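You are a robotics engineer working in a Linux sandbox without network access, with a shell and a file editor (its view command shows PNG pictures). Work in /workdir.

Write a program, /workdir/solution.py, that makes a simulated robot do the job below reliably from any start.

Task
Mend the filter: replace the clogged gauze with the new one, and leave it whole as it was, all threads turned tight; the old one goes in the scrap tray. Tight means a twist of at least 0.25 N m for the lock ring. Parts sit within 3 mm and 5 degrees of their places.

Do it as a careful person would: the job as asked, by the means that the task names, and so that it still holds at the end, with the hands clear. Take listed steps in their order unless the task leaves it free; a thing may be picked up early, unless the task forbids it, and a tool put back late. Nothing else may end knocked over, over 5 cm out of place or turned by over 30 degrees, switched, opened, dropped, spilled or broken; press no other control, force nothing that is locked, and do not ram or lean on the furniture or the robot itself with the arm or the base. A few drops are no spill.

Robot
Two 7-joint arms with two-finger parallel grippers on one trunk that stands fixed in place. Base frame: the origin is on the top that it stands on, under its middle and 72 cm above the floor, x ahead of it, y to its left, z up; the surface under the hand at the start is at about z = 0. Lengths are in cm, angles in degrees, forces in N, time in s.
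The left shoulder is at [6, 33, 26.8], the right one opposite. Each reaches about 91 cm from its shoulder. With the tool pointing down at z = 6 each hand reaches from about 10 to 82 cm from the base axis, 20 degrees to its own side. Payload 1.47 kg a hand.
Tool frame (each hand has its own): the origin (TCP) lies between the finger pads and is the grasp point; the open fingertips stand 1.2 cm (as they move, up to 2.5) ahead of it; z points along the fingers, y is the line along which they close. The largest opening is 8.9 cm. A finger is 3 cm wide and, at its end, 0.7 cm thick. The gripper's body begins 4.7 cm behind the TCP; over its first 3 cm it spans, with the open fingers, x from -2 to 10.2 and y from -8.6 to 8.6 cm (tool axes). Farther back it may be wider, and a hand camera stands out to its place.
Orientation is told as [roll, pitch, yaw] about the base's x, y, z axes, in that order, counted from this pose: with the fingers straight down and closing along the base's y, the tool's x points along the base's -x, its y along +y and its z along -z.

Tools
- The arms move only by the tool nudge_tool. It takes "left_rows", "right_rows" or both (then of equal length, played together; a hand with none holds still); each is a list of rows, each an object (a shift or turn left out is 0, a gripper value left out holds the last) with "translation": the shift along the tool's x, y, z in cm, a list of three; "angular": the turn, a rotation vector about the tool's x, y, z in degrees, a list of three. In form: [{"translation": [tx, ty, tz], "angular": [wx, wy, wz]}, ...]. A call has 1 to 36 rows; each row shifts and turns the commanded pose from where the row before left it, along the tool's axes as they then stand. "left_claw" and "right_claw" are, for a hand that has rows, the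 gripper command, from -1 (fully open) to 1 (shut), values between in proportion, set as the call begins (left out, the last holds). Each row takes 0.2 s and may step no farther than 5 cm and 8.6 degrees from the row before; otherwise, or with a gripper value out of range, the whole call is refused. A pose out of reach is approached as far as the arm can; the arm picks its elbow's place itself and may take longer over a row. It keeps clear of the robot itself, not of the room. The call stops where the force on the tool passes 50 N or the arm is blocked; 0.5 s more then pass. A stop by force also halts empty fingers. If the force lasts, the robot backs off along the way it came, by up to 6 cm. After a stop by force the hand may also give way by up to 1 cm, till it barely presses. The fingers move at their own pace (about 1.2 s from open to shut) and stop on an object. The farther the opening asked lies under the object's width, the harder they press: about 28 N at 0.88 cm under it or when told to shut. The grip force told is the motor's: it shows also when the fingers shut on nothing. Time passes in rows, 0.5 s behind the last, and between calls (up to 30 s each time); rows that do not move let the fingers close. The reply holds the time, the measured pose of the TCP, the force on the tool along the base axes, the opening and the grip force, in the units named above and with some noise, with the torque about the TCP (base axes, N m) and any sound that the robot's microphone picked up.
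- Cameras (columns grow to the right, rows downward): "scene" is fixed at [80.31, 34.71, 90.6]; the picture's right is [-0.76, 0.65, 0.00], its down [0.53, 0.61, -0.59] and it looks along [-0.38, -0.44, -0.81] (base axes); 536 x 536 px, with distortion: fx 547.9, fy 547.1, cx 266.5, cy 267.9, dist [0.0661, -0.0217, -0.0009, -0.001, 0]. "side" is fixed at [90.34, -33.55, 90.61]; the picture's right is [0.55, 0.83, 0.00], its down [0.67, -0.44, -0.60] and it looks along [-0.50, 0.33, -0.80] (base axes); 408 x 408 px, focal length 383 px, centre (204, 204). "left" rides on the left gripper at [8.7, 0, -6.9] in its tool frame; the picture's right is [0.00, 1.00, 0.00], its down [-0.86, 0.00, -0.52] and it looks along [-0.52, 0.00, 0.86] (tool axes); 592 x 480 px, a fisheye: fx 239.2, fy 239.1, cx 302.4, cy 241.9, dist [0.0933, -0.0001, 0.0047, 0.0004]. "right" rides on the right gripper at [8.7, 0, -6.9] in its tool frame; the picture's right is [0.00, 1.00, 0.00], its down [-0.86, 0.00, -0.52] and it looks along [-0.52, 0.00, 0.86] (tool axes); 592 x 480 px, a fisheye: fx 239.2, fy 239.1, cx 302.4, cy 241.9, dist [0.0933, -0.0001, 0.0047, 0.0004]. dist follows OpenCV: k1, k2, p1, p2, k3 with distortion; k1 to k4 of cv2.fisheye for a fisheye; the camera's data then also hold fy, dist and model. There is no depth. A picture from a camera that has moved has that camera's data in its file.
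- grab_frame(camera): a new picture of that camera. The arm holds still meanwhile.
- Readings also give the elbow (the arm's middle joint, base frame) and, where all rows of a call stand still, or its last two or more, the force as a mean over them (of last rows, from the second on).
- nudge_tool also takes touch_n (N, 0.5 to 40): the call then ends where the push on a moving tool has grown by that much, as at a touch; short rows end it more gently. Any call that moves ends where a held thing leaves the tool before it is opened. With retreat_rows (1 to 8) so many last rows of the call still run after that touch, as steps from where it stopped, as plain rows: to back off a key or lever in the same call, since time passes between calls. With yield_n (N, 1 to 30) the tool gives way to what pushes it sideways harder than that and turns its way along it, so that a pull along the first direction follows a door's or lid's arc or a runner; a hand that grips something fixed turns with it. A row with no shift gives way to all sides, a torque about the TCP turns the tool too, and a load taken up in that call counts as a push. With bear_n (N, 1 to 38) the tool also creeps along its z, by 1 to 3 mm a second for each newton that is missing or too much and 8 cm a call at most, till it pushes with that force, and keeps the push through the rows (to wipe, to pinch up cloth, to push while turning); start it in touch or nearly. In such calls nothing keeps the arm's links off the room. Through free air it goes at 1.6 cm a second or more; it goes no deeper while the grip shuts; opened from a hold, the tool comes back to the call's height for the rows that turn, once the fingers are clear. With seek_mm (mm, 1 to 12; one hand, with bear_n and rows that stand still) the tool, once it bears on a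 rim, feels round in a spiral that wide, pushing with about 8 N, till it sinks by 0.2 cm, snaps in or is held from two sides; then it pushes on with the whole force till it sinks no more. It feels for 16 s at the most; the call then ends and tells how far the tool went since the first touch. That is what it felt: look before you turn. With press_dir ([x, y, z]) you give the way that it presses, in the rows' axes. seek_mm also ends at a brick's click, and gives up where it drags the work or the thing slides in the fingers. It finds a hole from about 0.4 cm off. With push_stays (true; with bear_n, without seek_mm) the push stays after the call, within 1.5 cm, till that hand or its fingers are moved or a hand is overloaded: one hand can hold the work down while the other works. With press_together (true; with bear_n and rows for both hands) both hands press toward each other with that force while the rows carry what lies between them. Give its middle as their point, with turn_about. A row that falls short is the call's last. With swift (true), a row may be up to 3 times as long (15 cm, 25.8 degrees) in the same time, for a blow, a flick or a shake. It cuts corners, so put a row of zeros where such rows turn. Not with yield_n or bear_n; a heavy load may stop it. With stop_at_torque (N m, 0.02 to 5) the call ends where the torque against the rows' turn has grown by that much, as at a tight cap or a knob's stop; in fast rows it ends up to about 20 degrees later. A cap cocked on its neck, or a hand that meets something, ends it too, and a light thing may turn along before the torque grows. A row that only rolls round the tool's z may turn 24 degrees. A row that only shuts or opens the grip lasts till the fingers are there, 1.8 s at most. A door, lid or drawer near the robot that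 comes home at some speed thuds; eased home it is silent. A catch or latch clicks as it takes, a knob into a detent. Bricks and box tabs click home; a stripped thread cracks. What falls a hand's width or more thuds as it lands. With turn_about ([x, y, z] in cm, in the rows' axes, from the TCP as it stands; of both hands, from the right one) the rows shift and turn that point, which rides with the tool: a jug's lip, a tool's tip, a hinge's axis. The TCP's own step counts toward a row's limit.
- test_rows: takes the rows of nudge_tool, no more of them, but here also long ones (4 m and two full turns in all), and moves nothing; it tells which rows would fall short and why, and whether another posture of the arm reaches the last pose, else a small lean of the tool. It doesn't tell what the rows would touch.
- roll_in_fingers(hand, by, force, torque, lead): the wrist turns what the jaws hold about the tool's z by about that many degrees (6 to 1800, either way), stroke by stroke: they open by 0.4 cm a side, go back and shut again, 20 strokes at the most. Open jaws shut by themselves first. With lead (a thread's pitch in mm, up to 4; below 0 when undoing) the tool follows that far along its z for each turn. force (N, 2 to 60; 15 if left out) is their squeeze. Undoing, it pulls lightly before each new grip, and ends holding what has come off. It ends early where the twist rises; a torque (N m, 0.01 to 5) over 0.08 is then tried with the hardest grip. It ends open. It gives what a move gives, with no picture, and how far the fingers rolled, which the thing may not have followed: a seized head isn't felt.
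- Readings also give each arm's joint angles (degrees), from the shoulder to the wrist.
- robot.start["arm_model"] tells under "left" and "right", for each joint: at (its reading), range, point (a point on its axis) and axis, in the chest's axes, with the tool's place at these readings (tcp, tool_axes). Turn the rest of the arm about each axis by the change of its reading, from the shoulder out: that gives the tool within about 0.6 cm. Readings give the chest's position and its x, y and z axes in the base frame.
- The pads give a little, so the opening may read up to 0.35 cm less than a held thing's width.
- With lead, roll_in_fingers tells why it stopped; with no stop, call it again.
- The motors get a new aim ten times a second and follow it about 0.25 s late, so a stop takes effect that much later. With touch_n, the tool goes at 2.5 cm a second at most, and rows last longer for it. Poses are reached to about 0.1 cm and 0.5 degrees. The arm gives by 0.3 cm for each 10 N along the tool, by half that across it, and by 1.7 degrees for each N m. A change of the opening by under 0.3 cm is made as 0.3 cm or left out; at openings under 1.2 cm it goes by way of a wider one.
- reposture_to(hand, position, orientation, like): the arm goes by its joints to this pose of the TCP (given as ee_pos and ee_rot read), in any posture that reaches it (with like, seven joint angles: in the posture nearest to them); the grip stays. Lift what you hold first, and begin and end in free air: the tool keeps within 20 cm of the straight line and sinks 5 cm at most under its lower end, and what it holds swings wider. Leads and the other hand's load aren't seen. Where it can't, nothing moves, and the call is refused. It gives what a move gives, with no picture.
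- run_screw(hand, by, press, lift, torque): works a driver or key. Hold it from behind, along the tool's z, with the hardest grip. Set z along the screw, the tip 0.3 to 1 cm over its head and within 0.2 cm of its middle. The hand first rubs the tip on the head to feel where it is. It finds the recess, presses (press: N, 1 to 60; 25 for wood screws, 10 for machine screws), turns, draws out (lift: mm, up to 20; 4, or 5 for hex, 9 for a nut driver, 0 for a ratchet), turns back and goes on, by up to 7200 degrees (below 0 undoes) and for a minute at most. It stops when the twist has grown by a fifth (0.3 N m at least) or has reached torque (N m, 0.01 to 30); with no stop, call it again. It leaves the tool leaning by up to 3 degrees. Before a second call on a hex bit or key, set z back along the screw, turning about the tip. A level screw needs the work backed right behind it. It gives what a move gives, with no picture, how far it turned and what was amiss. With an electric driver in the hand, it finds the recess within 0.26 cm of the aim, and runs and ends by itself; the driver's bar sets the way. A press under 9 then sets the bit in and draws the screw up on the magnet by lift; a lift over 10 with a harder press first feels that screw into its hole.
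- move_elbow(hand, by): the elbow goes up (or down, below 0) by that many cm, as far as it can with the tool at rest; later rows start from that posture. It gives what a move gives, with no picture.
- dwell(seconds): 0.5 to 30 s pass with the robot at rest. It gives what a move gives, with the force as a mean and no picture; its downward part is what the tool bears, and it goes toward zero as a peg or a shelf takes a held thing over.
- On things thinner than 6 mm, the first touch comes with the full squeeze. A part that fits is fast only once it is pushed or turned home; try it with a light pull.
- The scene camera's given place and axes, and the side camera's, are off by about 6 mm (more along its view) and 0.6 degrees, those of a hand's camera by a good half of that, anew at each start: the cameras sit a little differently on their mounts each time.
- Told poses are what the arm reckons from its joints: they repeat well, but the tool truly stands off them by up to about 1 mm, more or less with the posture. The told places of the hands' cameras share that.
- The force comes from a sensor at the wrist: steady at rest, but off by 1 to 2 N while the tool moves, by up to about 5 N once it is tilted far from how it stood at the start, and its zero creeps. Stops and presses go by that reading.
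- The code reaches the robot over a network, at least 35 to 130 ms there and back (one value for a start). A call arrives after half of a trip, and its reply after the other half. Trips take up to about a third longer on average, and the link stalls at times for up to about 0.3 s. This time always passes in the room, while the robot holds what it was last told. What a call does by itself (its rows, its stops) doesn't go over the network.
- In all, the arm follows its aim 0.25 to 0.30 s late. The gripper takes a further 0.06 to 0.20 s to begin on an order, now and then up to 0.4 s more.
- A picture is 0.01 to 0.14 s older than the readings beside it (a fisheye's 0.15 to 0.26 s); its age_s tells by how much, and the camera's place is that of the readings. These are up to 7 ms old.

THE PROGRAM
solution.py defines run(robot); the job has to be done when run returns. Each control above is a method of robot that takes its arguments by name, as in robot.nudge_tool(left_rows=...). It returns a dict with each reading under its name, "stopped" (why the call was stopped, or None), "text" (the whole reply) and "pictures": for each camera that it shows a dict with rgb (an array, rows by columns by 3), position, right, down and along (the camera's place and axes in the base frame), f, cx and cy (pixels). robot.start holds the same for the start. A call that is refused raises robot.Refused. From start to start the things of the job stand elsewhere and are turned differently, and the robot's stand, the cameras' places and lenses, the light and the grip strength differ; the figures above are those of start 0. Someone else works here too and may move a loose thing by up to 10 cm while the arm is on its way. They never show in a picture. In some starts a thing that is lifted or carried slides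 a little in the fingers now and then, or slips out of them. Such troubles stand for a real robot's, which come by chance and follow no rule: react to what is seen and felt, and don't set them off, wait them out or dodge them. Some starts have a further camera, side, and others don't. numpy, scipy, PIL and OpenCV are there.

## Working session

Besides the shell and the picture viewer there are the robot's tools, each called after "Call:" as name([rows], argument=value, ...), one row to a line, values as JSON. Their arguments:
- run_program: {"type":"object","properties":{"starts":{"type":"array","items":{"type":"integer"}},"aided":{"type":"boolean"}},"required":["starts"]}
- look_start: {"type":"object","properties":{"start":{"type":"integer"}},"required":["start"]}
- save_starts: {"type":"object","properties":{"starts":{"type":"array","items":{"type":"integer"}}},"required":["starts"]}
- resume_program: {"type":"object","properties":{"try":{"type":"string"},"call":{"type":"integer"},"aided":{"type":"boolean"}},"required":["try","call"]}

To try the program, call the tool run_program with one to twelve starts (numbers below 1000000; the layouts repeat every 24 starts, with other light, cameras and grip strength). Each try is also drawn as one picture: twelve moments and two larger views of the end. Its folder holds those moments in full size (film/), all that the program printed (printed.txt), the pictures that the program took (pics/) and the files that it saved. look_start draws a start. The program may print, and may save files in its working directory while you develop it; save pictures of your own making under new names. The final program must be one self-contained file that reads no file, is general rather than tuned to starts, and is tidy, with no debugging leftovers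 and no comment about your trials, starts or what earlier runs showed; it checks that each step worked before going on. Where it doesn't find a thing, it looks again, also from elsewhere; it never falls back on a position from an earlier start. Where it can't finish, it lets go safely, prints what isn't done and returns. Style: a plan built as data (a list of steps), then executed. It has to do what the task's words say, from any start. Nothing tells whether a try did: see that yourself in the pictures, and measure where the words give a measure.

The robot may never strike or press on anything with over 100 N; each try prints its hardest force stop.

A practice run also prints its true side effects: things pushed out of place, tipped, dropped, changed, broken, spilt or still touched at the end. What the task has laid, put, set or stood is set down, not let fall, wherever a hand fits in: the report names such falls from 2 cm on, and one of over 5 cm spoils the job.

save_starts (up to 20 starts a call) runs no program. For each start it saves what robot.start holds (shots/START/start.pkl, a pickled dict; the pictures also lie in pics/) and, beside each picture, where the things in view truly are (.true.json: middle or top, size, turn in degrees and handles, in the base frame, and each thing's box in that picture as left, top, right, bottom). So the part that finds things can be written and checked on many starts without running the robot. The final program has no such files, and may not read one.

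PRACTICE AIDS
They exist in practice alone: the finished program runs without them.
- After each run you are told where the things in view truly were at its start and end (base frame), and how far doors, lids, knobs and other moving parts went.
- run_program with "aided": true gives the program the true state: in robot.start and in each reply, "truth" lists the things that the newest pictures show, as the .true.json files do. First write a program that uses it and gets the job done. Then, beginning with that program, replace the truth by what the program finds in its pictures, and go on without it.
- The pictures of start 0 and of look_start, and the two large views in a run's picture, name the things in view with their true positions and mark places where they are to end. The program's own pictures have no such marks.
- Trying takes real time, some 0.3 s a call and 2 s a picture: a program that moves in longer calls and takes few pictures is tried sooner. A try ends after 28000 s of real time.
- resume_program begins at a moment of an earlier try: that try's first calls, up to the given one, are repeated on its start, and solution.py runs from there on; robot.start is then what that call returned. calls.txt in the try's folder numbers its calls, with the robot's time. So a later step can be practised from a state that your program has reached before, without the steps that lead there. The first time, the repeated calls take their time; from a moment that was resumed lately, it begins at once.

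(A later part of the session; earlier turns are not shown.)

View /workdir/view/m_scene_0.png

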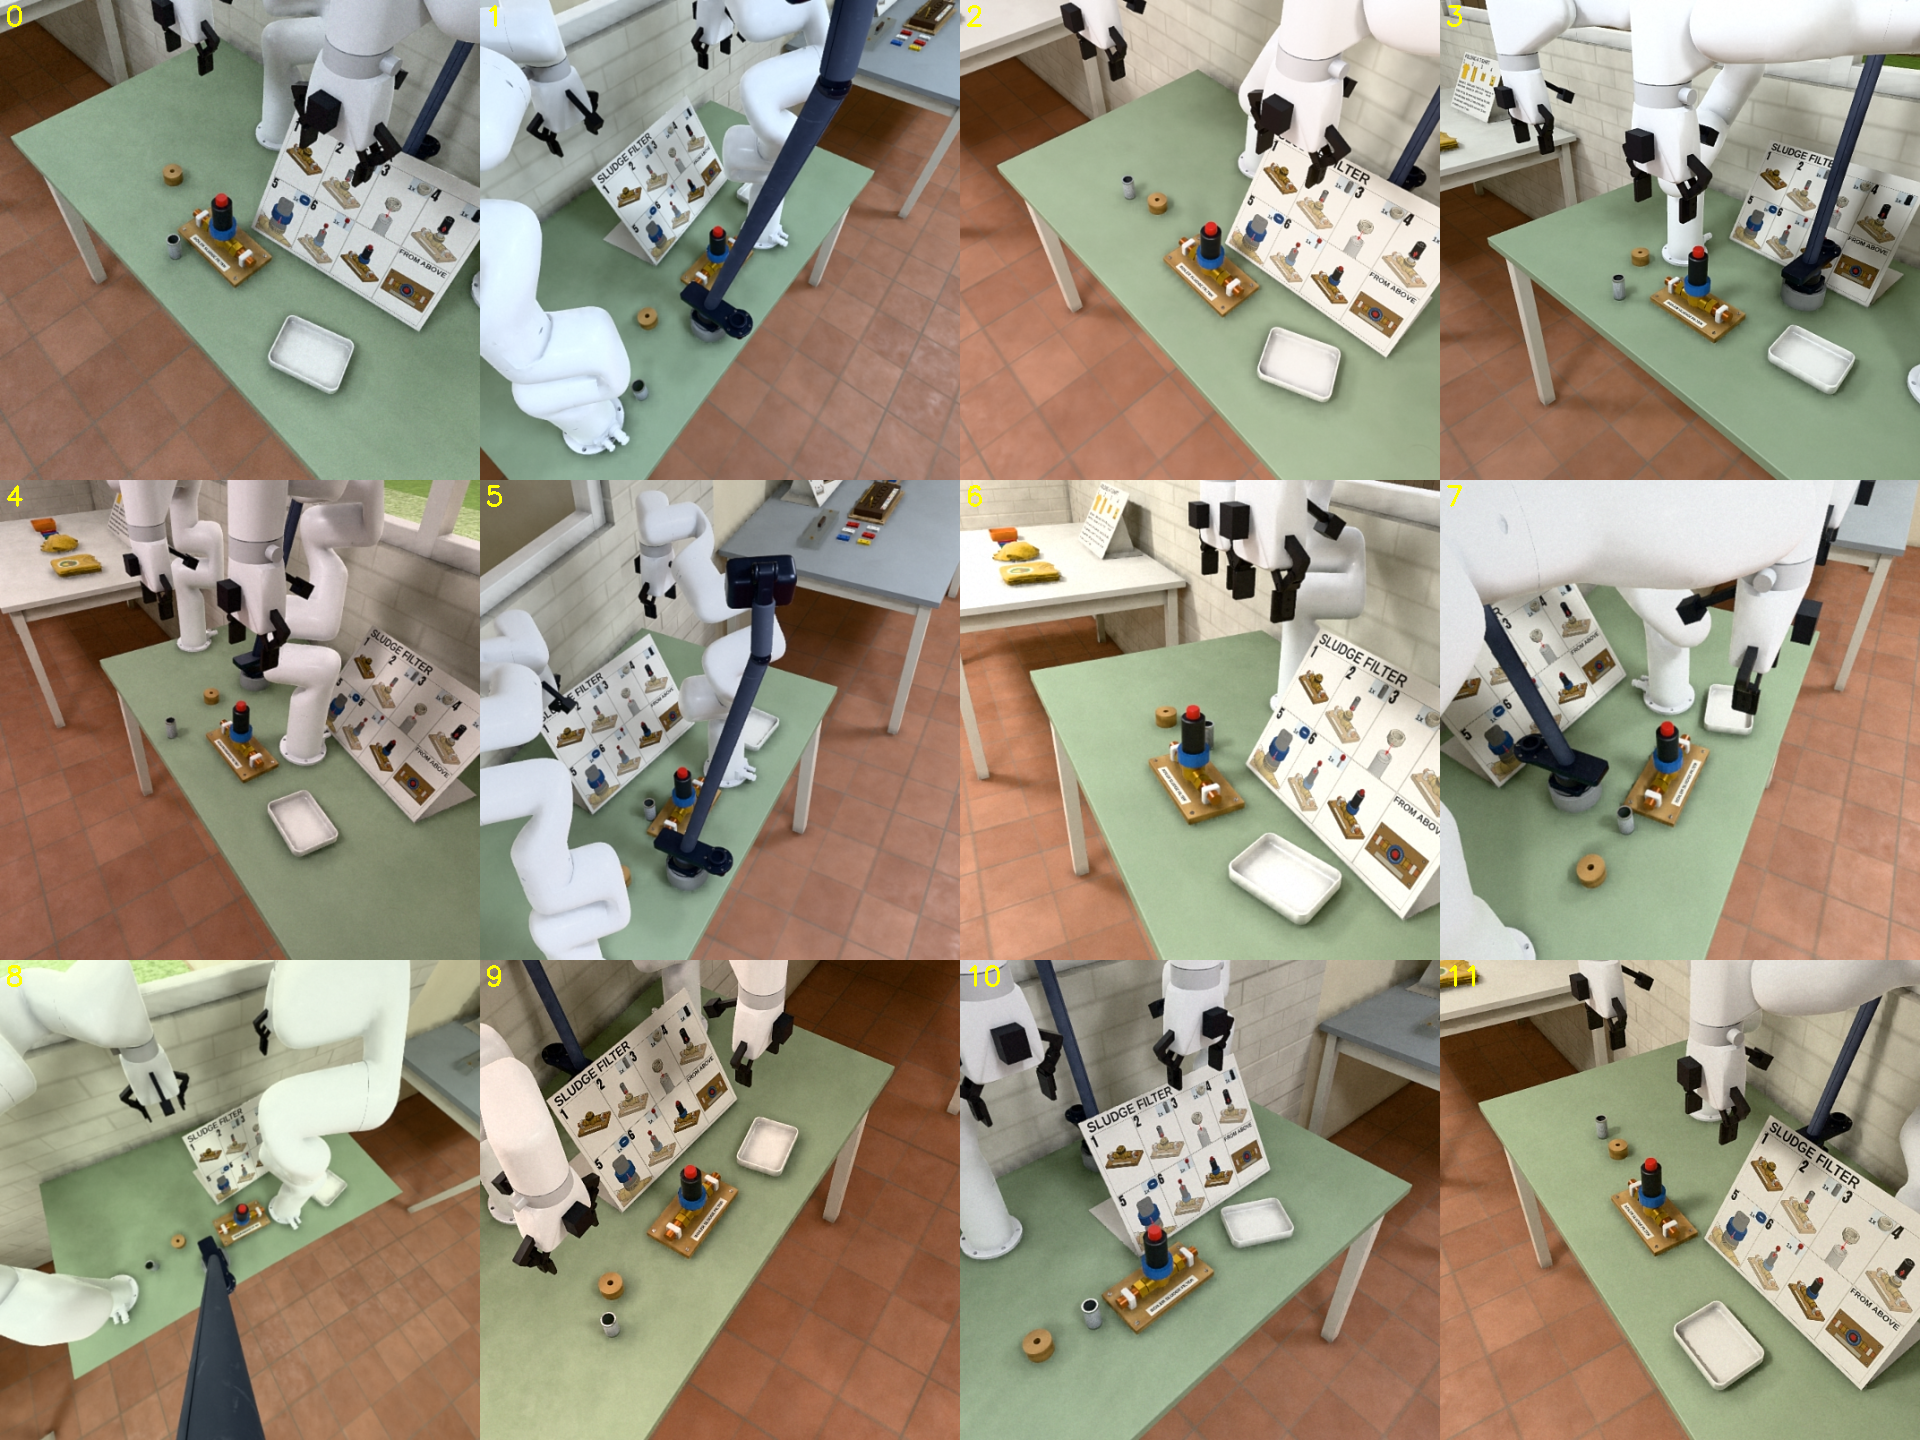

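View /workdir/view/m_scene_12.png

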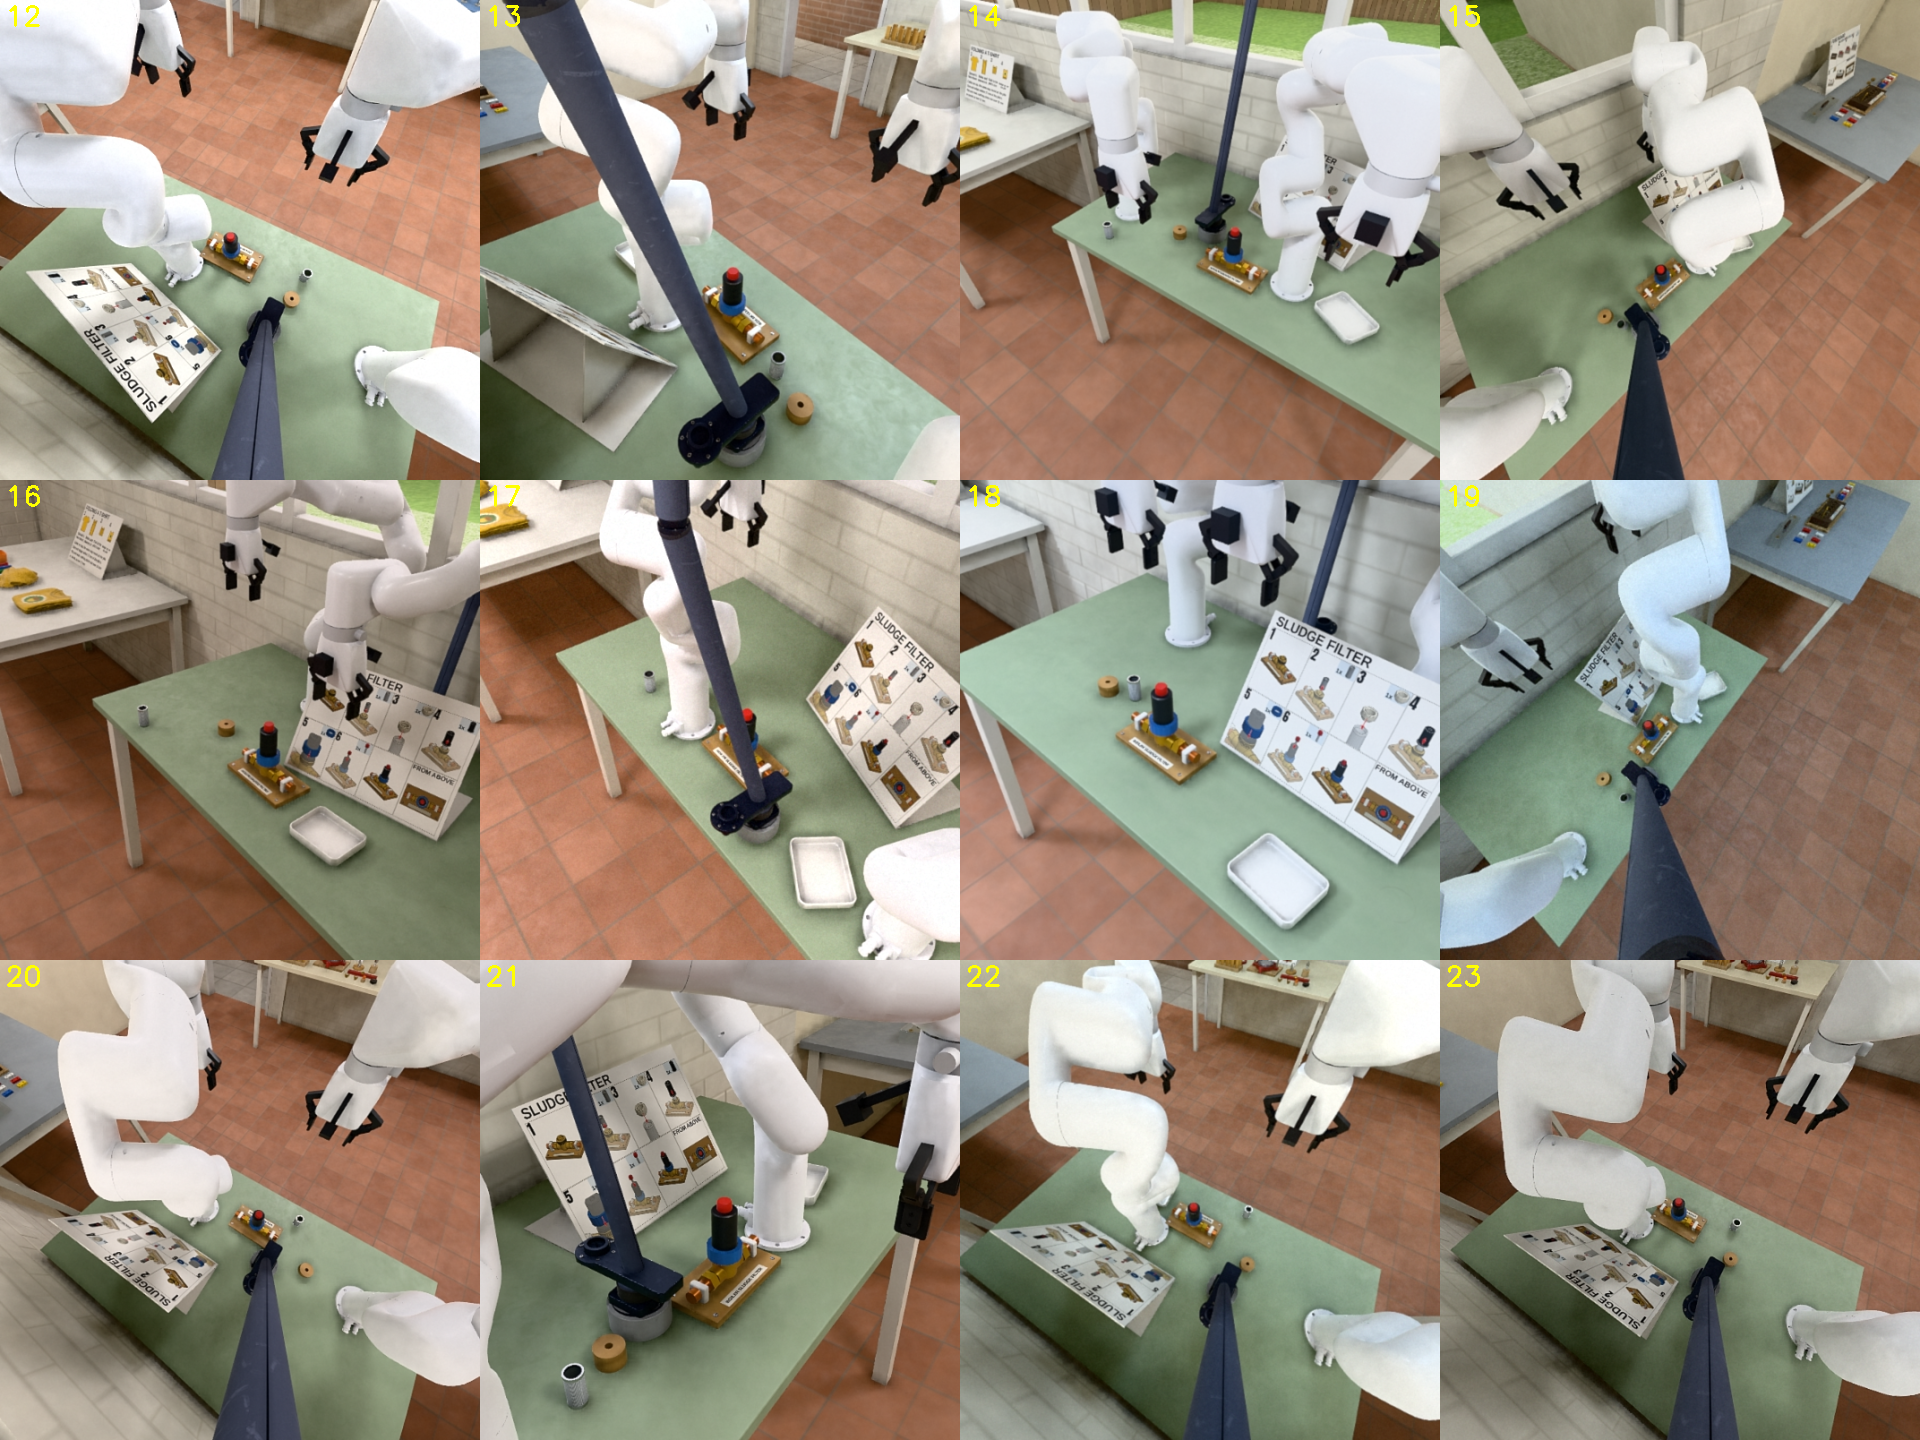

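```bash
cd /workdir; cat > dev/lib.py <<'E'
import numpy as np, cv2, pickle
from scipy.spatial.transform import Rotation as Rot
R0=np.diag([-1.,1.,-1.])
def rpy2R(rpy): return Rot.from_euler('xyz',rpy,degrees=True).as_matrix()@R0
def R2rpy(R): return Rot.from_matrix(R@R0.T).as_euler('xyz',degrees=True)
def show(r,h,tag=''):
    print(tag,'t',r['t'],h,r[h+'_ee_pos'],r[h+'_ee_rot'],'F',r[h+'_contact_force'],'T',r[h+'_torque'],'w',r[h+'_width'],'g',r[h+'_finger_force'],'q',r[h+'_joint angles'],'stop',r['stopped'])
class Bot:
    def __init__(s,robot):
        s.r=robot; s.last=robot.start; s.n=0
    def pose(s,h): return np.array(s.last[h+'_ee_pos'],float),rpy2R(s.last[h+'_ee_rot'])
    def rows(s,h,p1,R1,step=4.5,ang=8.0,p0=None,R0_=None):
        if p0 is None: p0,R0_=s.pose(h)
        rv=Rot.from_matrix(R0_.T@R1).as_rotvec()
        n=int(max(1,np.ceil(np.linalg.norm(p1-p0)/step),np.ceil(np.degrees(np.linalg.norm(rv))/ang)))
        out=[];R=R0_
        for i in range(n):
            out.append({'translation':(R.T@((p1-p0)/n)).tolist(),'angular':np.degrees(rv/n).tolist()})
            R=R@Rot.from_rotvec(rv/n).as_matrix()
        return out
    def go(s,h,p,rpy=None,step=4.5,ang=8.0,claw=None,verbose=True,**kw):
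        p=np.array(p,float)
        R=s.pose(h)[1] if rpy is None else rpy2R(rpy)
        rows=s.rows(h,p,R,step,ang)
        while rows:
            a={h+'_rows':rows[:36]}; rows=rows[36:]
            if claw is not None: a[h+'_claw']=claw
            s.last=s.r.nudge_tool(**a,**kw)
            if s.last['stopped']: break
        if verbose: show(s.last,h,'go')
        return s.last
    def claw(s,h,c,n=1):
        s.last=s.r.nudge_tool(**{h+'_rows':[{}]*n,h+'_claw':c}); show(s.last,h,'claw'); return s.last
    def call(s,name,**kw):
        r=getattr(s.r,name)(**kw)
        if 't' in r and 'left_ee_pos' in r: s.last=r
        print(name,kw,'->',r['text']); return r
    def pic(s,cam,name=None):
        r=s.r.grab_frame(camera=cam); p=r['pictures'][cam]
        if name:
            pickle.dump({'pic':p,'read':{k:v for k,v in s.last.items() if k!='pictures'}},open(name+'.pkl','wb'))
        return p
E
cat > dev/e1.py <<'E'
def run(robot):
    b=Bot(robot)
    print([k for k in dir(robot) if not k.startswith('_')])
    r=robot.grab_frame(camera='right'); print(r.keys()); print(r['text'])
    r=b.go('left',[45,25,42],[0,0,0]); print(r.keys(), r['pictures'].keys() if 'pictures' in r else None); print(r['text'])
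    b.call('test_rows',left_rows=[{'angular':[0,0,170]}])
    b.call('test_rows',left_rows=[{'angular':[0,0,-170]}])
    b.go('right',[45,-30,36],[0,0,0])
    b.call('reposture_to',hand='left',position=[32,14,30],orientation=[0,0,190])
    b.pic('left')
    for p in ([30,16,24],[32,6,24],[34,-4,26]):
        b.go('left',p,[0,-20,190]); b.pic('left')
    b.go('left',[34,-4,34],[0,0,190])
    b.go('left',[40,-15,26],[0,0,180]); b.pic('left')
E
cat > dev/mk.sh <<'E'
#!/bin/bash
cat /workdir/dev/lib.py "$@" > /workdir/solution.py
E
chmod +x dev/mk.sh; dev/mk.sh dev/e1.py
```

```text
(no output)
```

Call:
run_program(starts=[0], aided=true)

```text
start 0: the program ran to its end; ended at 14 s after 16 calls; force stops 0; side effects: none; picture: runs/003_start0/film.png
truly, at the start (base frame, cm): gauze middle [50.5, -20.4, 2.9], turned -143.0 degrees; filter canister middle [41.0, -15.0, 11.3], turned 90.0 degrees; magnet rod middle [41.0, -15.0, 13.9], turned 90.0 degrees; lock ring middle [41.0, -15.0, 7.3], turned 90.0 degrees; scrap top [45.6, 16.0, 0.4], turned 111.0 degrees; magnet stand middle [37.0, -39.0, 1.5], turned 90.0 degrees; leaflet middle [20.0, 4.4, 13.3], turned 100.0 degrees; scrap tray middle [45.6, 16.0, 1.3], turned 111.0 degrees
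truly, at the end (base frame, cm): gauze middle [50.5, -20.4, 2.9], turned -143.0 degrees; filter canister middle [41.0, -15.0, 11.3], turned 90.0 degrees; magnet rod middle [41.0, -15.0, 13.9], turned 90.0 degrees; lock ring middle [41.0, -15.0, 7.3], turned 90.0 degrees; scrap top [45.6, 16.0, 0.4], turned 111.0 degrees; leaflet middle [23.8, 6.8, 13.3], turned 89.0 degrees; magnet stand middle [37.0, -39.0, 1.5], turned 90.0 degrees; scrap tray middle [45.6, 16.0, 1.3], turned 111.0 degrees
e tool's z of: [10.0, -350.0]
chest position: [0.01, 0.0, 26.78]
chest axes: [[1.0, 0.0, 0.0], [0.0, 1.0, 0.0], [0.0, 0.0, 1.0]]
test_rows {'left_rows': [{'angular': [0, 0, 170]}]} -> left hand would fall short: row 1 (row 1: the arm would meet the robot's body; short by 0.0 cm and 99.0 degrees; another posture of the arm reaches the last pose)
test_rows {'left_rows': [{'angular': [0, 0, -170]}]} -> every row is in reach
go t 3.2 right [45.01, -30.06, 36.04] [-0.1, 0.3, 0.1] F [0.1, -0.3, 0.4] T [0.05, 0.0, -0.01] w 8.88 g 0.0 q [69.4, -29.0, -49.1, 110.9, -21.4, 89.4, -155.5] stop None
reposture_to {'hand': 'left', 'position': [32, 14, 30], 'orientation': [0, 0, 190]} -> t: 6.1
left_ee_pos: [30.57, 16.07, 42.52]
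left_ee_rot: [-1.4, 8.7, 112.1]
left_contact_force: [0.0, 0.0, 0.1]
left_torque: [0.0, 0.0, 0.01]
left_width: 8.88
left_finger_force: 0.1
left_joint angles: [-20.9, -46.4, 26.7, 117.5, 26.9, 99.7, -62.8]
left_elbow: [-10.0, 24.38, 50.4]
right_ee_pos: [45.03, -30.03, 36.05]
right_ee_rot: [0.0, 0.0, 0.1]
right_contact_force: [-0.4, -0.3, 0.0]
right_torque: [0.04, -0.07, 0.0]
right_width: 8.88
right_finger_force: 0.0
right_joint angles: [69.3, -29.1, -48.9, 111.1, -21.5, 89.1, -155.4]
right_elbow: [5.71, -44.89, 54.11]
the left upper arm leant on something, up to 36 N
chest position: [0.01, 0.0, 26.78]
chest axes: [[1.0, 0.0, -0.0001], [0.0, 1.0, 0.0001], [0.0001, -0.0001, 1.0]]
stops so far: 1
stopped (left hand): the arm was blocked (upper arm on something outside); the commanded pose is now the measured one
go t 7.6 left [30.53, 16.15, 38.24] [2.5, 2.7, 129.9] F [0.2, 0.0, -0.1] T [0.0, 0.02, 0.0] w 8.88 g 0.0 q [-26.3, -47.2, 32.8, 121.3, 27.6, 100.1, -47.7] stop stopped in row 4 (left hand): the arm was blocked (upper arm on something outside); the commanded pose is now the measured one
go t 10.0 left [32.03, 5.98, 24.02] [-0.3, -20.2, -170.2] F [-0.3, -0.1, -0.2] T [-0.01, -0.03, 0.01] w 8.88 g 0.1 q [-53.0, -41.5, 71.2, 118.9, 44.2, 99.6, 14.1] stop None
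go t 11.3 left [33.98, -4.0, 26.06] [0.1, -19.7, -170.3] F [0.1, 0.0, 0.1] T [-0.01, 0.0, 0.0] w 8.88 g 0.1 q [-66.3, -41.3, 86.9, 99.8, 49.9, 102.6, 25.1] stop None
go t 12.8 left [33.94, -3.96, 34.0] [0.1, 0.0, -169.8] F [0.0, -0.2, 0.0] T [0.03, 0.0, 0.0] w 8.88 g 0.0 q [-51.0, -47.0, 69.8, 98.6, 44.1, 98.4, 28.9] stop None
go t 14.3 left [40.04, -15.01, 26.06] [-0.1, -0.1, -179.9] F [0.4, 0.3, -0.3] T [-0.04, 0.04, 0.0] w 8.88 g 0.2 q [-76.5, -51.6, 96.5, 78.2, 51.2, 92.4, 26.8] stop None
```

```bash
cd /workdir; ls -R runs/003_start0 | head -60; head -c 3500 runs/003_start0/printed.txt; cat runs/003_start0/calls.txt
```

```text
runs/003_start0:
calls.txt
film
film.png
pics
printed.txt
solution.py

runs/003_start0/film:
00_0s.png
01_0s.png
02_6s.png
03_6s.png
04_6s.png
05_6s.png
06_11s.png
07_11s.png
08_11s.png
09_11s.png
10_14s.png
11_14s.png

runs/003_start0/pics:
000_left.json
000_left.png
000_right.json
000_right.png
000_scene.json
000_scene.png
000_side.json
000_side.png
001_right.json
001_right.png
008_left.json
008_left.png
010_left.json
010_left.png
012_left.json
012_left.png
015_left.json
015_left.png
018_left.json
018_left.png
['Refused', 'start']
dict_keys(['stopped', 'text', 'taken', 'truth', 'pictures'])
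taken
go t 1.7 left [44.94, 25.02, 42.01] [-0.2, 0.0, -0.1] F [-0.1, 0.0, 0.1] T [0.0, -0.01, 0.01] w 8.88 g 0.0 q [24.3, -13.2, -10.7, 98.9, -2.3, 94.1, -166.3] stop None
dict_keys(['stopped', 'text', 't', 'left_ee_pos', 'left_ee_rot', 'left_contact_force', 'left_torque', 'left_width', 'left_finger_force', 'left_joint angles', 'left_elbow', 'right_ee_pos', 'right_ee_rot', 'right_contact_force', 'right_torque', 'right_width', 'right_finger_force', 'right_joint angles', 'right_elbow', "left joints allow a turn about the tool's z of", 'chest position', 'chest axes', 'truth', 'pictures']) dict_keys([])
t: 1.7
left_ee_pos: [44.94, 25.02, 42.01]
left_ee_rot: [-0.2, 0.0, -0.1]
left_contact_force: [-0.1, 0.0, 0.1]
left_torque: [0.0, -0.01, 0.01]
left_width: 8.88
left_finger_force: 0.0
left_joint angles: [24.3, -13.2, -10.7, 98.9, -2.3, 94.1, -166.3]
left_elbow: [4.91, 34.6, 56.51]
right_ee_pos: [32.66, -32.96, 35.66]
right_ee_rot: [-0.1, 0.0, 0.1]
right_contact_force: [-0.1, -0.1, 0.1]
right_torque: [0.02, -0.01, 0.0]
right_width: 8.88
right_finger_force: 0.0
right_joint angles: [57.2, -53.3, -31.5, 128.6, -25.1, 99.3, -147.3]
right_elbow: [-3.0, -51.99, 47.89]
left joints allow a turn about the tool's z of: [10.0, -350.0]
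chest position: [0.01, 0.0, 26.78]
chest axes: [[1.0, 0.0, 0.0], [0.0, 1.0, 0.0], [0.0, 0.0, 1.0]]
test_rows {'left_rows': [{'angular': [0, 0, 170]}]} -> left hand would fall short: row 1 (row 1: the arm would meet the robot's body; short by 0.0 cm and 99.0 degrees; another posture of the arm reaches the last pose)
test_rows {'left_rows': [{'angular': [0, 0, -170]}]} -> every row is in reach
go t 3.2 right [45.01, -30.06, 36.04] [-0.1, 0.3, 0.1] F [0.1, -0.3, 0.4] T [0.05, 0.0, -0.01] w 8.88 g 0.0 q [69.4, -29.0, -49.1, 110.9, -21.4, 89.4, -155.5] stop None
reposture_to {'hand': 'left', 'position': [32, 14, 30], 'orientation': [0, 0, 190]} -> t: 6.1
left_ee_pos: [30.57, 16.07, 42.52]
left_ee_rot: [-1.4, 8.7, 112.1]
left_contact_force: [0.0, 0.0, 0.1]
left_torque: [0.0, 0.0, 0.01]
left_width: 8.88
left_finger_force: 0.1
left_joint angles: [-20.9, -46.4, 26.7, 117.5, 26.9, 99.7, -62.8]
left_elbow: [-10.0, 24.38, 50.4]
right_ee_pos: [45.03, -30.03, 36.05]
right_ee_rot: [0.0, 0.0, 0.1]
right_contact_force: [-0.4, -0.3, 0.0]
right_torque: [0.04, -0.07, 0.0]
right_width: 8.88
right_finger_force: 0.0
right_joint angles: [69.3, -29.1, -48.9, 111.1, -21.5, 89.1, -155.4]
right_elbow: [5.71, -44.89, 54.11]
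the left upper arm leant on something, up to 36 N
chest position: [0.01, 0.0, 26.78]
chest axes: [[1.0, 0.0, -0.0001], [0.0, 1.0, 0.0001], [0.0001, -0.0001, 1.0]]
stops so far: 1
stopped (left hand): the arm was blocked (upper arm on something outside); the commanded pose is now the measured one
go t 7.6 left [30.53, 16.15, 38.24] [2.5, 2.7, 129.9] F [0.2, 0.0, -0.1] T [0.0, 0.02, 0.0] w 8.88 g 0.0 q [-26.3, -47.2, 32.8, 121.3, 27.6, 100.1, -47.7] stop stopped in row 4 (left hand): the arm was blocked (upper arm on something outside); the commanded pose is now the measured one
go t 10.0 left [32.03, 5.98, 24.02] [-0.3, -20.2, -170.2] F [-0.3, -0.1, -0.2] T [-0.01, -0.03, 0.01] w 8.88 g 0.1 q [-53.0, -41.5, 71.2, 118.9, 44.2, 99.6, 14.1] stop None
go t 11.3 left [33.98, -4.0, 26.06] [0.1, -19.7, -170.3] F [0.1, 0.0, 0.1] T [-0.01, 0.0, 0.0] w 8.88 g 0.1 q [-66.3, -41.3, 86.9, 99.8, 49.9, 102.6, 25.1] stop None
go t 12.8 left [33.94, -3.96, 34.0] [0.1, 0.1 0.1 s grab_frame
2 1.7 s nudge_tool
3 1.9 s test_rows
4 2.0 s test_rows
5 3.2 s nudge_tool
6 6.1 s reposture_to
7 6.2 s grab_frame
8 7.6 s nudge_tool
9 7.7 s grab_frame
10 10.0 s nudge_tool
11 10.1 s grab_frame
12 11.3 s nudge_tool
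13 11.4 s grab_frame
14 12.8 s nudge_tool
15 14.3 s nudge_tool
16 14.4 s grab_frame
```

```bash
cd /workdir; cat > dev/tile.py <<'E'
import sys,cv2,numpy as np
# tile.py out cols scale files...
out=sys.argv[1]; c=int(sys.argv[2]); sc=float(sys.argv[3]); fs=sys.argv[4:]
ims=[]
for f in fs:
    im=cv2.imread(f); im=cv2.resize(im,None,fx=sc,fy=sc,interpolation=cv2.INTER_CUBIC if sc>1 else cv2.INTER_AREA)
    cv2.putText(im,f.split('/')[-1],(5,20),0,0.6,(0,255,255),2); ims.append(im)
H=max(i.shape[0] for i in ims);W=max(i.shape[1] for i in ims)
ims=[cv2.copyMakeBorder(i,0,H-i.shape[0],0,W-i.shape[1],0) for i in ims]
while len(ims)%c: ims.append(np.zeros_like(ims[0]))
cv2.imwrite(out,np.vstack([np.hstack(ims[i:i+c]) for i in range(0,len(ims),c)]))
E
P=runs/003_start0/pics; python3 dev/tile.py view/a.png 2 1.6 $P/010_left.png $P/012_left.png $P/015_left.png $P/018_left.png
```

```text
(no output)
```

View /workdir/view/a.png

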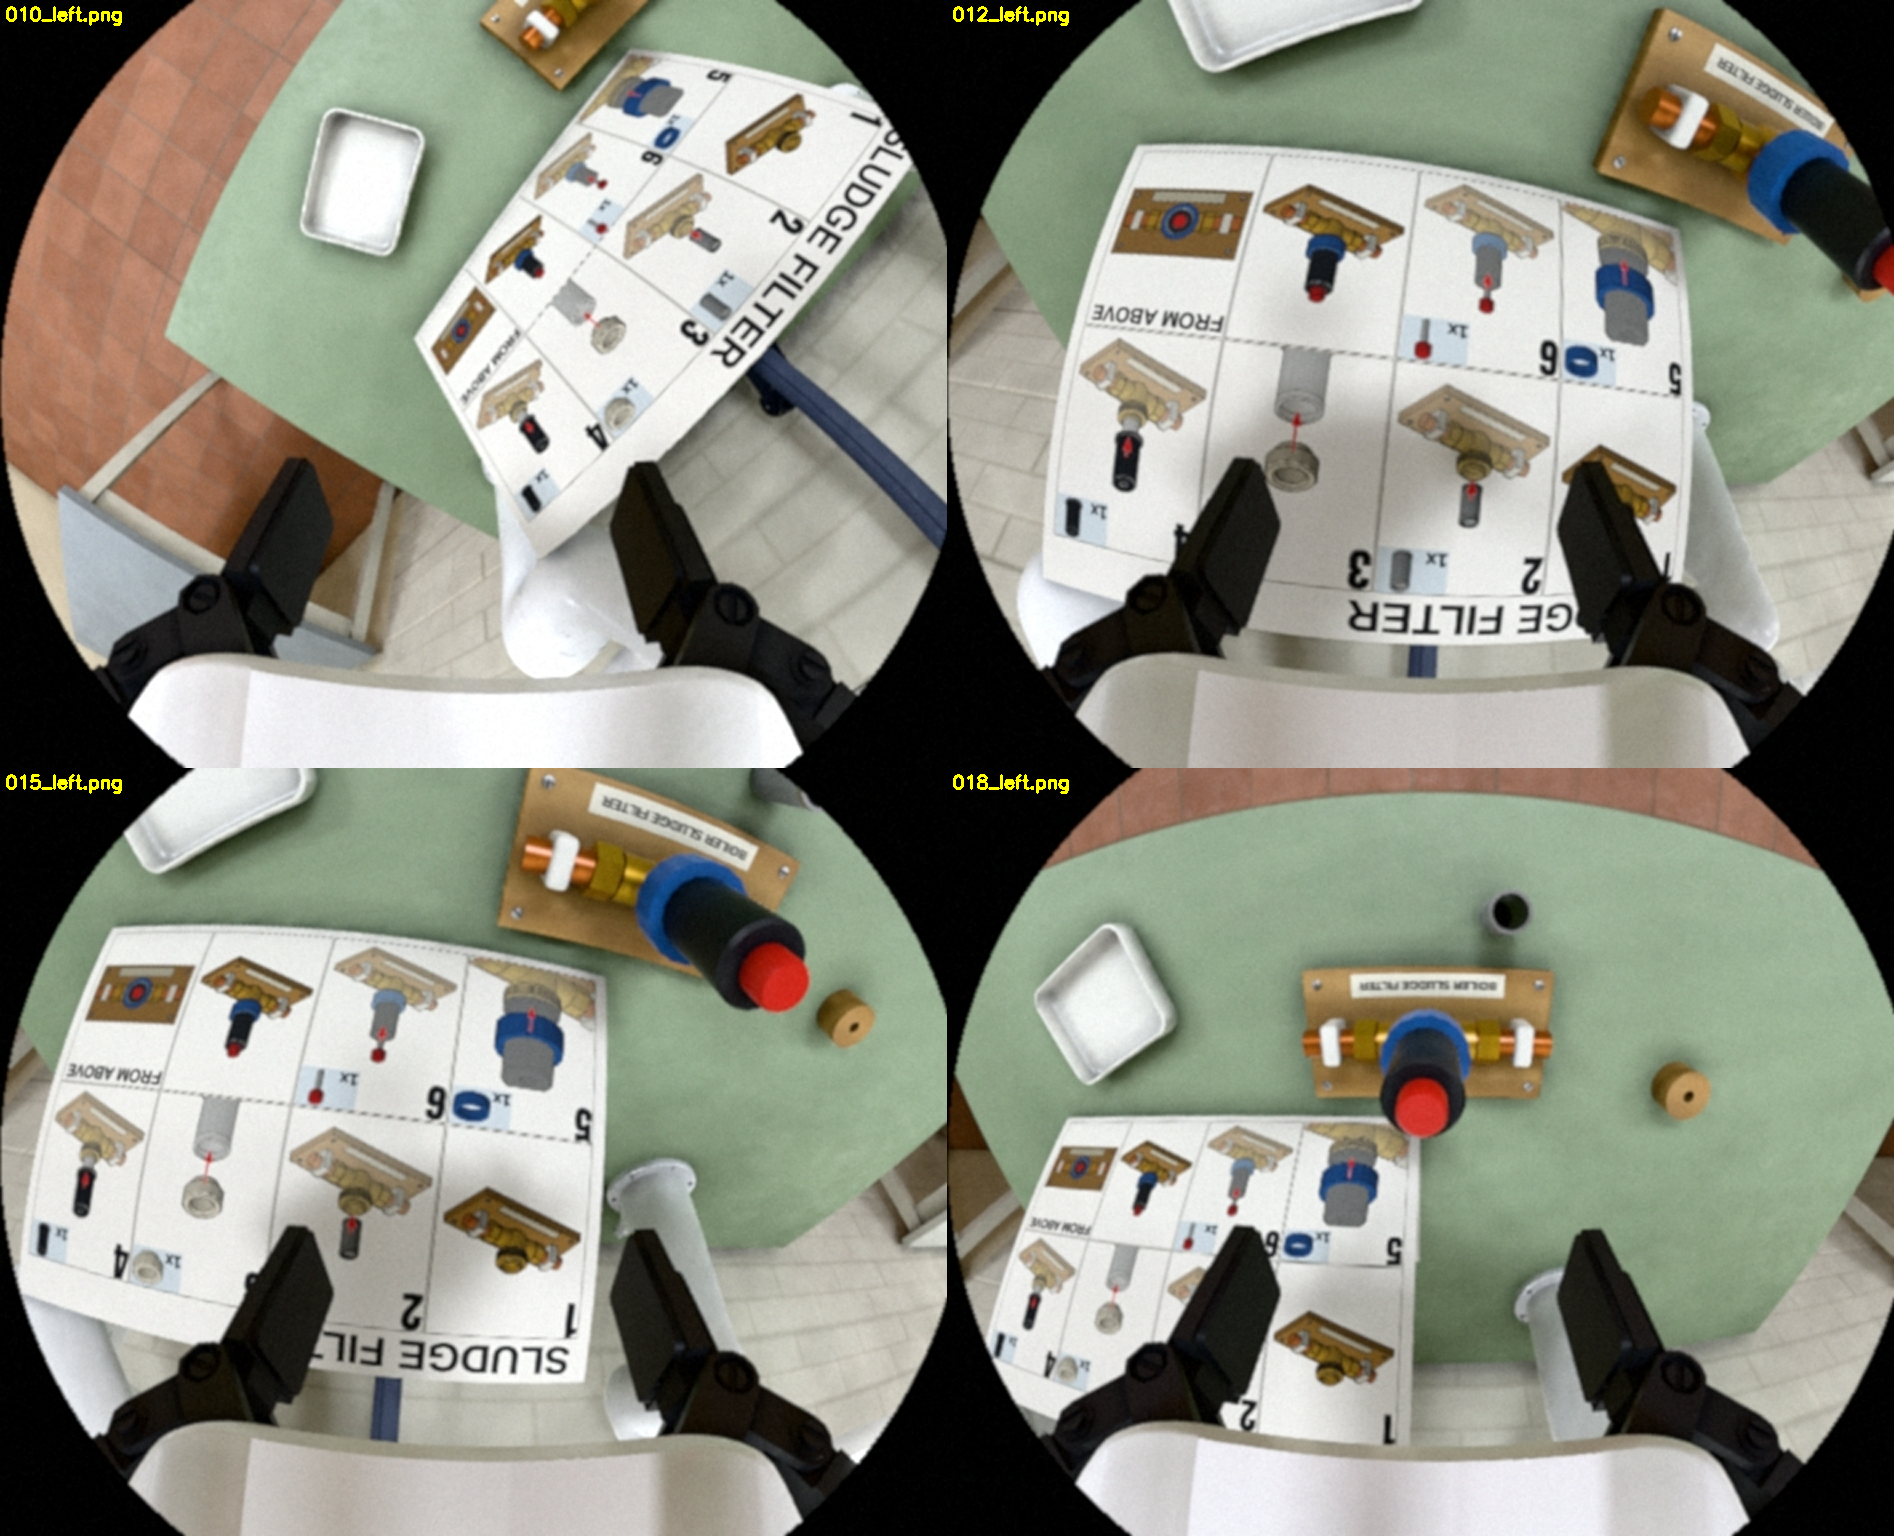

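```bash
cd /workdir; cat >> dev/lib.py <<'E'
def cw(w): return float(np.clip(1-2*w/8.9,-1,1))
def truth(b,cam='scene'):
    r=b.r.grab_frame(camera=cam)
    T=r['truth']
    if isinstance(T,dict): T=T.get('things',T)
    for t in T: print('   ',{k:v for k,v in t.items() if k!='box'})
E
cat > dev/e2.py <<'E'
def run(robot):
    b=Bot(robot); h='right'
    b.go('left',[40,35,42],[0,0,0])
    b.go(h,[41,-15,30],[0,0,60]); b.pic(h)
    b.go(h,[41,-15,22],[0,0,60],claw=cw(4.5)); b.pic(h)
    b.go(h,[41,-15,17.9],[0,0,60],touch_n=5); b.pic(h)
    b.claw(h,cw(2.0)); b.claw(h,cw(2.0),3); b.pic(h)
    for z in (18.1,18.4,19,20,22,26):
        r=b.go(h,[41,-15,z],[0,0,60],touch_n=15)
        if r['stopped']: break
    b.pic(h); truth(b,'side')
E
dev/mk.sh dev/e2.py
```

```text
(no output)
```

Call:
run_program(starts=[0], aided=true)

```text
start 0: the program ran to its end; ended at 18 s after 18 calls; force stops 0; side effects: sf magnet is still touched; picture: runs/004_start0/film.png
truly, at the start (base frame, cm): gauze middle [50.5, -20.4, 2.9], turned -143.0 degrees; filter canister middle [41.0, -15.0, 11.3], turned 90.0 degrees; magnet rod middle [41.0, -15.0, 13.9], turned 90.0 degrees; lock ring middle [41.0, -15.0, 7.3], turned 90.0 degrees; scrap top [45.6, 16.0, 0.4], turned 111.0 degrees; magnet stand middle [37.0, -39.0, 1.5], turned 90.0 degrees; leaflet middle [20.0, 4.4, 13.3], turned 100.0 degrees; scrap tray middle [45.6, 16.0, 1.3], turned 111.0 degrees
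truly, at the end (base frame, cm): gauze middle [50.5, -20.4, 2.9], turned -143.0 degrees; filter canister middle [41.0, -15.0, 11.3], turned 90.0 degrees; magnet rod middle [41.1, -15.1, 22.0], turned 90.0 degrees; lock ring middle [41.0, -15.0, 7.3], turned 90.0 degrees; scrap top [45.6, 16.0, 0.4], turned 111.0 degrees; leaflet middle [20.0, 4.4, 13.3], turned 100.0 degrees; magnet stand middle [37.0, -39.0, 1.5], turned 90.0 degrees; scrap tray middle [45.6, 16.0, 1.3], turned 111.0 degrees
 T [0.03, 0.03, -0.01] w 4.52 g 0.0 q [117.1, -62.3, -71.3, 132.2, -57.5, 84.1, -167.8] stop None
claw t 9.5 right [40.97, -15.02, 17.89] [0.0, -0.1, 60.0] F [0.0, 0.0, 0.4] T [0.0, 0.0, -0.01] w 2.36 g 17.0 q [117.1, -62.4, -71.3, 132.2, -57.5, 84.1, -167.8] stop None
claw t 10.8 right [40.97, -15.02, 17.89] [0.0, -0.1, 60.0] F [0.0, 0.0, 0.2] T [-0.02, 0.0, 0.0] w 2.36 g 17.2 q [117.1, -62.3, -71.3, 132.2, -57.5, 84.1, -167.8] stop None
go t 11.7 right [40.96, -15.01, 18.08] [0.1, -0.1, 60.0] F [0.0, -0.3, -0.4] T [0.05, 0.02, 0.0] w 2.36 g 18.4 q [117.0, -62.3, -71.1, 132.0, -57.2, 84.2, -167.9] stop None
go t 12.5 right [40.99, -14.97, 18.41] [0.0, 0.5, 60.0] F [-1.6, 1.0, -0.4] T [0.08, 0.15, 0.0] w 2.36 g 17.7 q [117.6, -61.6, -70.9, 131.3, -56.6, 85.0, -168.0] stop None
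go t 13.4 right [41.01, -15.02, 19.0] [0.1, 0.0, 60.1] F [-2.5, 1.4, -0.9] T [0.1, 0.11, 0.0] w 2.36 g 17.3 q [117.1, -61.9, -70.0, 131.1, -56.1, 85.3, -168.3] stop None
go t 14.4 right [40.97, -15.0, 20.01] [-0.2, -0.1, 60.1] F [-1.9, -0.2, -0.4] T [0.01, 0.09, 0.0] w 2.36 g 17.3 q [117.3, -62.2, -68.4, 130.3, -55.7, 86.8, -168.0] stop None
go t 15.9 right [41.01, -14.96, 21.98] [0.0, 0.1, 60.0] F [-2.3, -0.6, -0.9] T [-0.01, 0.1, 0.0] w 2.36 g 17.8 q [117.5, -61.1, -66.4, 127.9, -53.4, 88.9, -168.8] stop None
go t 18.1 right [41.0, -15.02, 26.08] [-0.2, -0.1, 60.1] F [-0.2, 0.2, -0.4] T [-0.03, -0.04, 0.01] w 2.36 g 18.0 q [117.5, -59.0, -62.1, 123.5, -49.5, 92.8, -170.2] stop None
    {'name': 'gauze', 'centre': [50.5, -20.4, 2.9], 'size': [2.9, 2.9, 5.8], 'yaw': -143.0, 'tilt': 0, 'foot_top_z': [0.0, 5.8]}
    {'name': 'filter canister', 'centre': [41.0, -15.0, 11.3], 'size': [5.0, 5.0, 7.8], 'yaw': 90.0, 'tilt': 0, 'foot_top_z': [7.4, 15.2]}
    {'name': 'magnet rod', 'centre': [41.1, -15.1, 22.1], 'size': [2.4, 2.4, 6.1], 'yaw': 91.0, 'tilt': 0, 'foot_top_z': [19.0, 25.1]}
    {'name': 'lock ring', 'centre': [41.0, -15.0, 7.3], 'size': [5.9, 5.9, 2.3], 'yaw': 90.0, 'tilt': 0, 'foot_top_z': [6.2, 8.5]}
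    {'name': 'scrap', 'top': [45.6, 16.0, 0.4], 'size': [13.4, 10.4], 'yaw': 111.0}
    {'name': 'leaflet', 'centre': [20.0, 4.4, 13.3], 'size': [42.0, 19.3, 26.5], 'yaw': 100.0, 'tilt': 0, 'foot_top_z': [0.0, 26.5]}
    {'name': 'magnet stand', 'centre': [37.0, -39.0, 1.5], 'size': [4.8, 4.8, 3.0], 'yaw': 90.0, 'tilt': 0, 'foot_top_z': [0.0, 3.0]}
    {'name': 'scrap tray', 'centre': [45.6, 16.0, 1.3], 'size': [14.0, 11.0, 2.5], 'yaw': 111.0, 'tilt': 0, 'foot_top_z': [0.0, 2.5]}
```

```bash
cd /workdir; P=runs/004_start0/pics; ls $P; python3 dev/tile.py view/a.png 3 1.0 $(ls $P/*right.png | tail -n +2) $(ls $P/*side.png | tail -1); cat runs/004_start0/calls.txt | tail -3; head -5 runs/004_start0/printed.txt
```

```text
000_left.json
000_left.png
000_right.json
000_right.png
000_scene.json
000_scene.png
000_side.json
000_side.png
003_right.json
003_right.png
006_right.json
006_right.png
008_right.json
008_right.png
012_right.json
012_right.png
020_right.json
020_right.png
021_side.json
021_side.png
16 18.1 s nudge_tool
17 18.2 s grab_frame
18 18.4 s grab_frame
go t 2.0 left [39.97, 35.07, 42.01] [-0.2, 0.0, 0.0] F [0.3, -0.2, 0.3] T [0.04, 0.03, 0.01] w 8.88 g 0.0 q [23.0, -25.4, -18.7, 108.1, -7.8, 96.1, -174.9] stop None
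go t 4.4 right [41.01, -14.93, 29.95] [0.1, 0.1, 60.0] F [-0.1, -0.4, -0.2] T [0.06, -0.02, 0.0] w 8.88 g 0.0 q [114.3, -51.1, -59.5, 118.5, -42.1, 92.8, -174.9] stop None
go t 5.6 right [41.01, -15.06, 22.01] [0.0, -0.1, 59.9] F [-0.4, 0.2, 0.0] T [-0.02, -0.06, 0.01] w 4.52 g 0.0 q [117.3, -61.5, -66.3, 128.1, -53.6, 89.0, -168.7] stop None
go t 8.0 right [41.0, -15.04, 17.88] [0.0, -0.1, 60.0] F [0.2, -0.1, -0.1] T [0.03, 0.03, -0.01] w 4.52 g 0.0 q [117.1, -62.3, -71.3, 132.2, -57.5, 84.1, -167.8] stop None
claw t 9.5 right [40.97, -15.02, 17.89] [0.0, -0.1, 60.0] F [0.0, 0.0, 0.4] T [0.0, 0.0, -0.01] w 2.36 g 17.0 q [117.1, -62.4, -71.3, 132.2, -57.5, 84.1, -167.8] stop None
```

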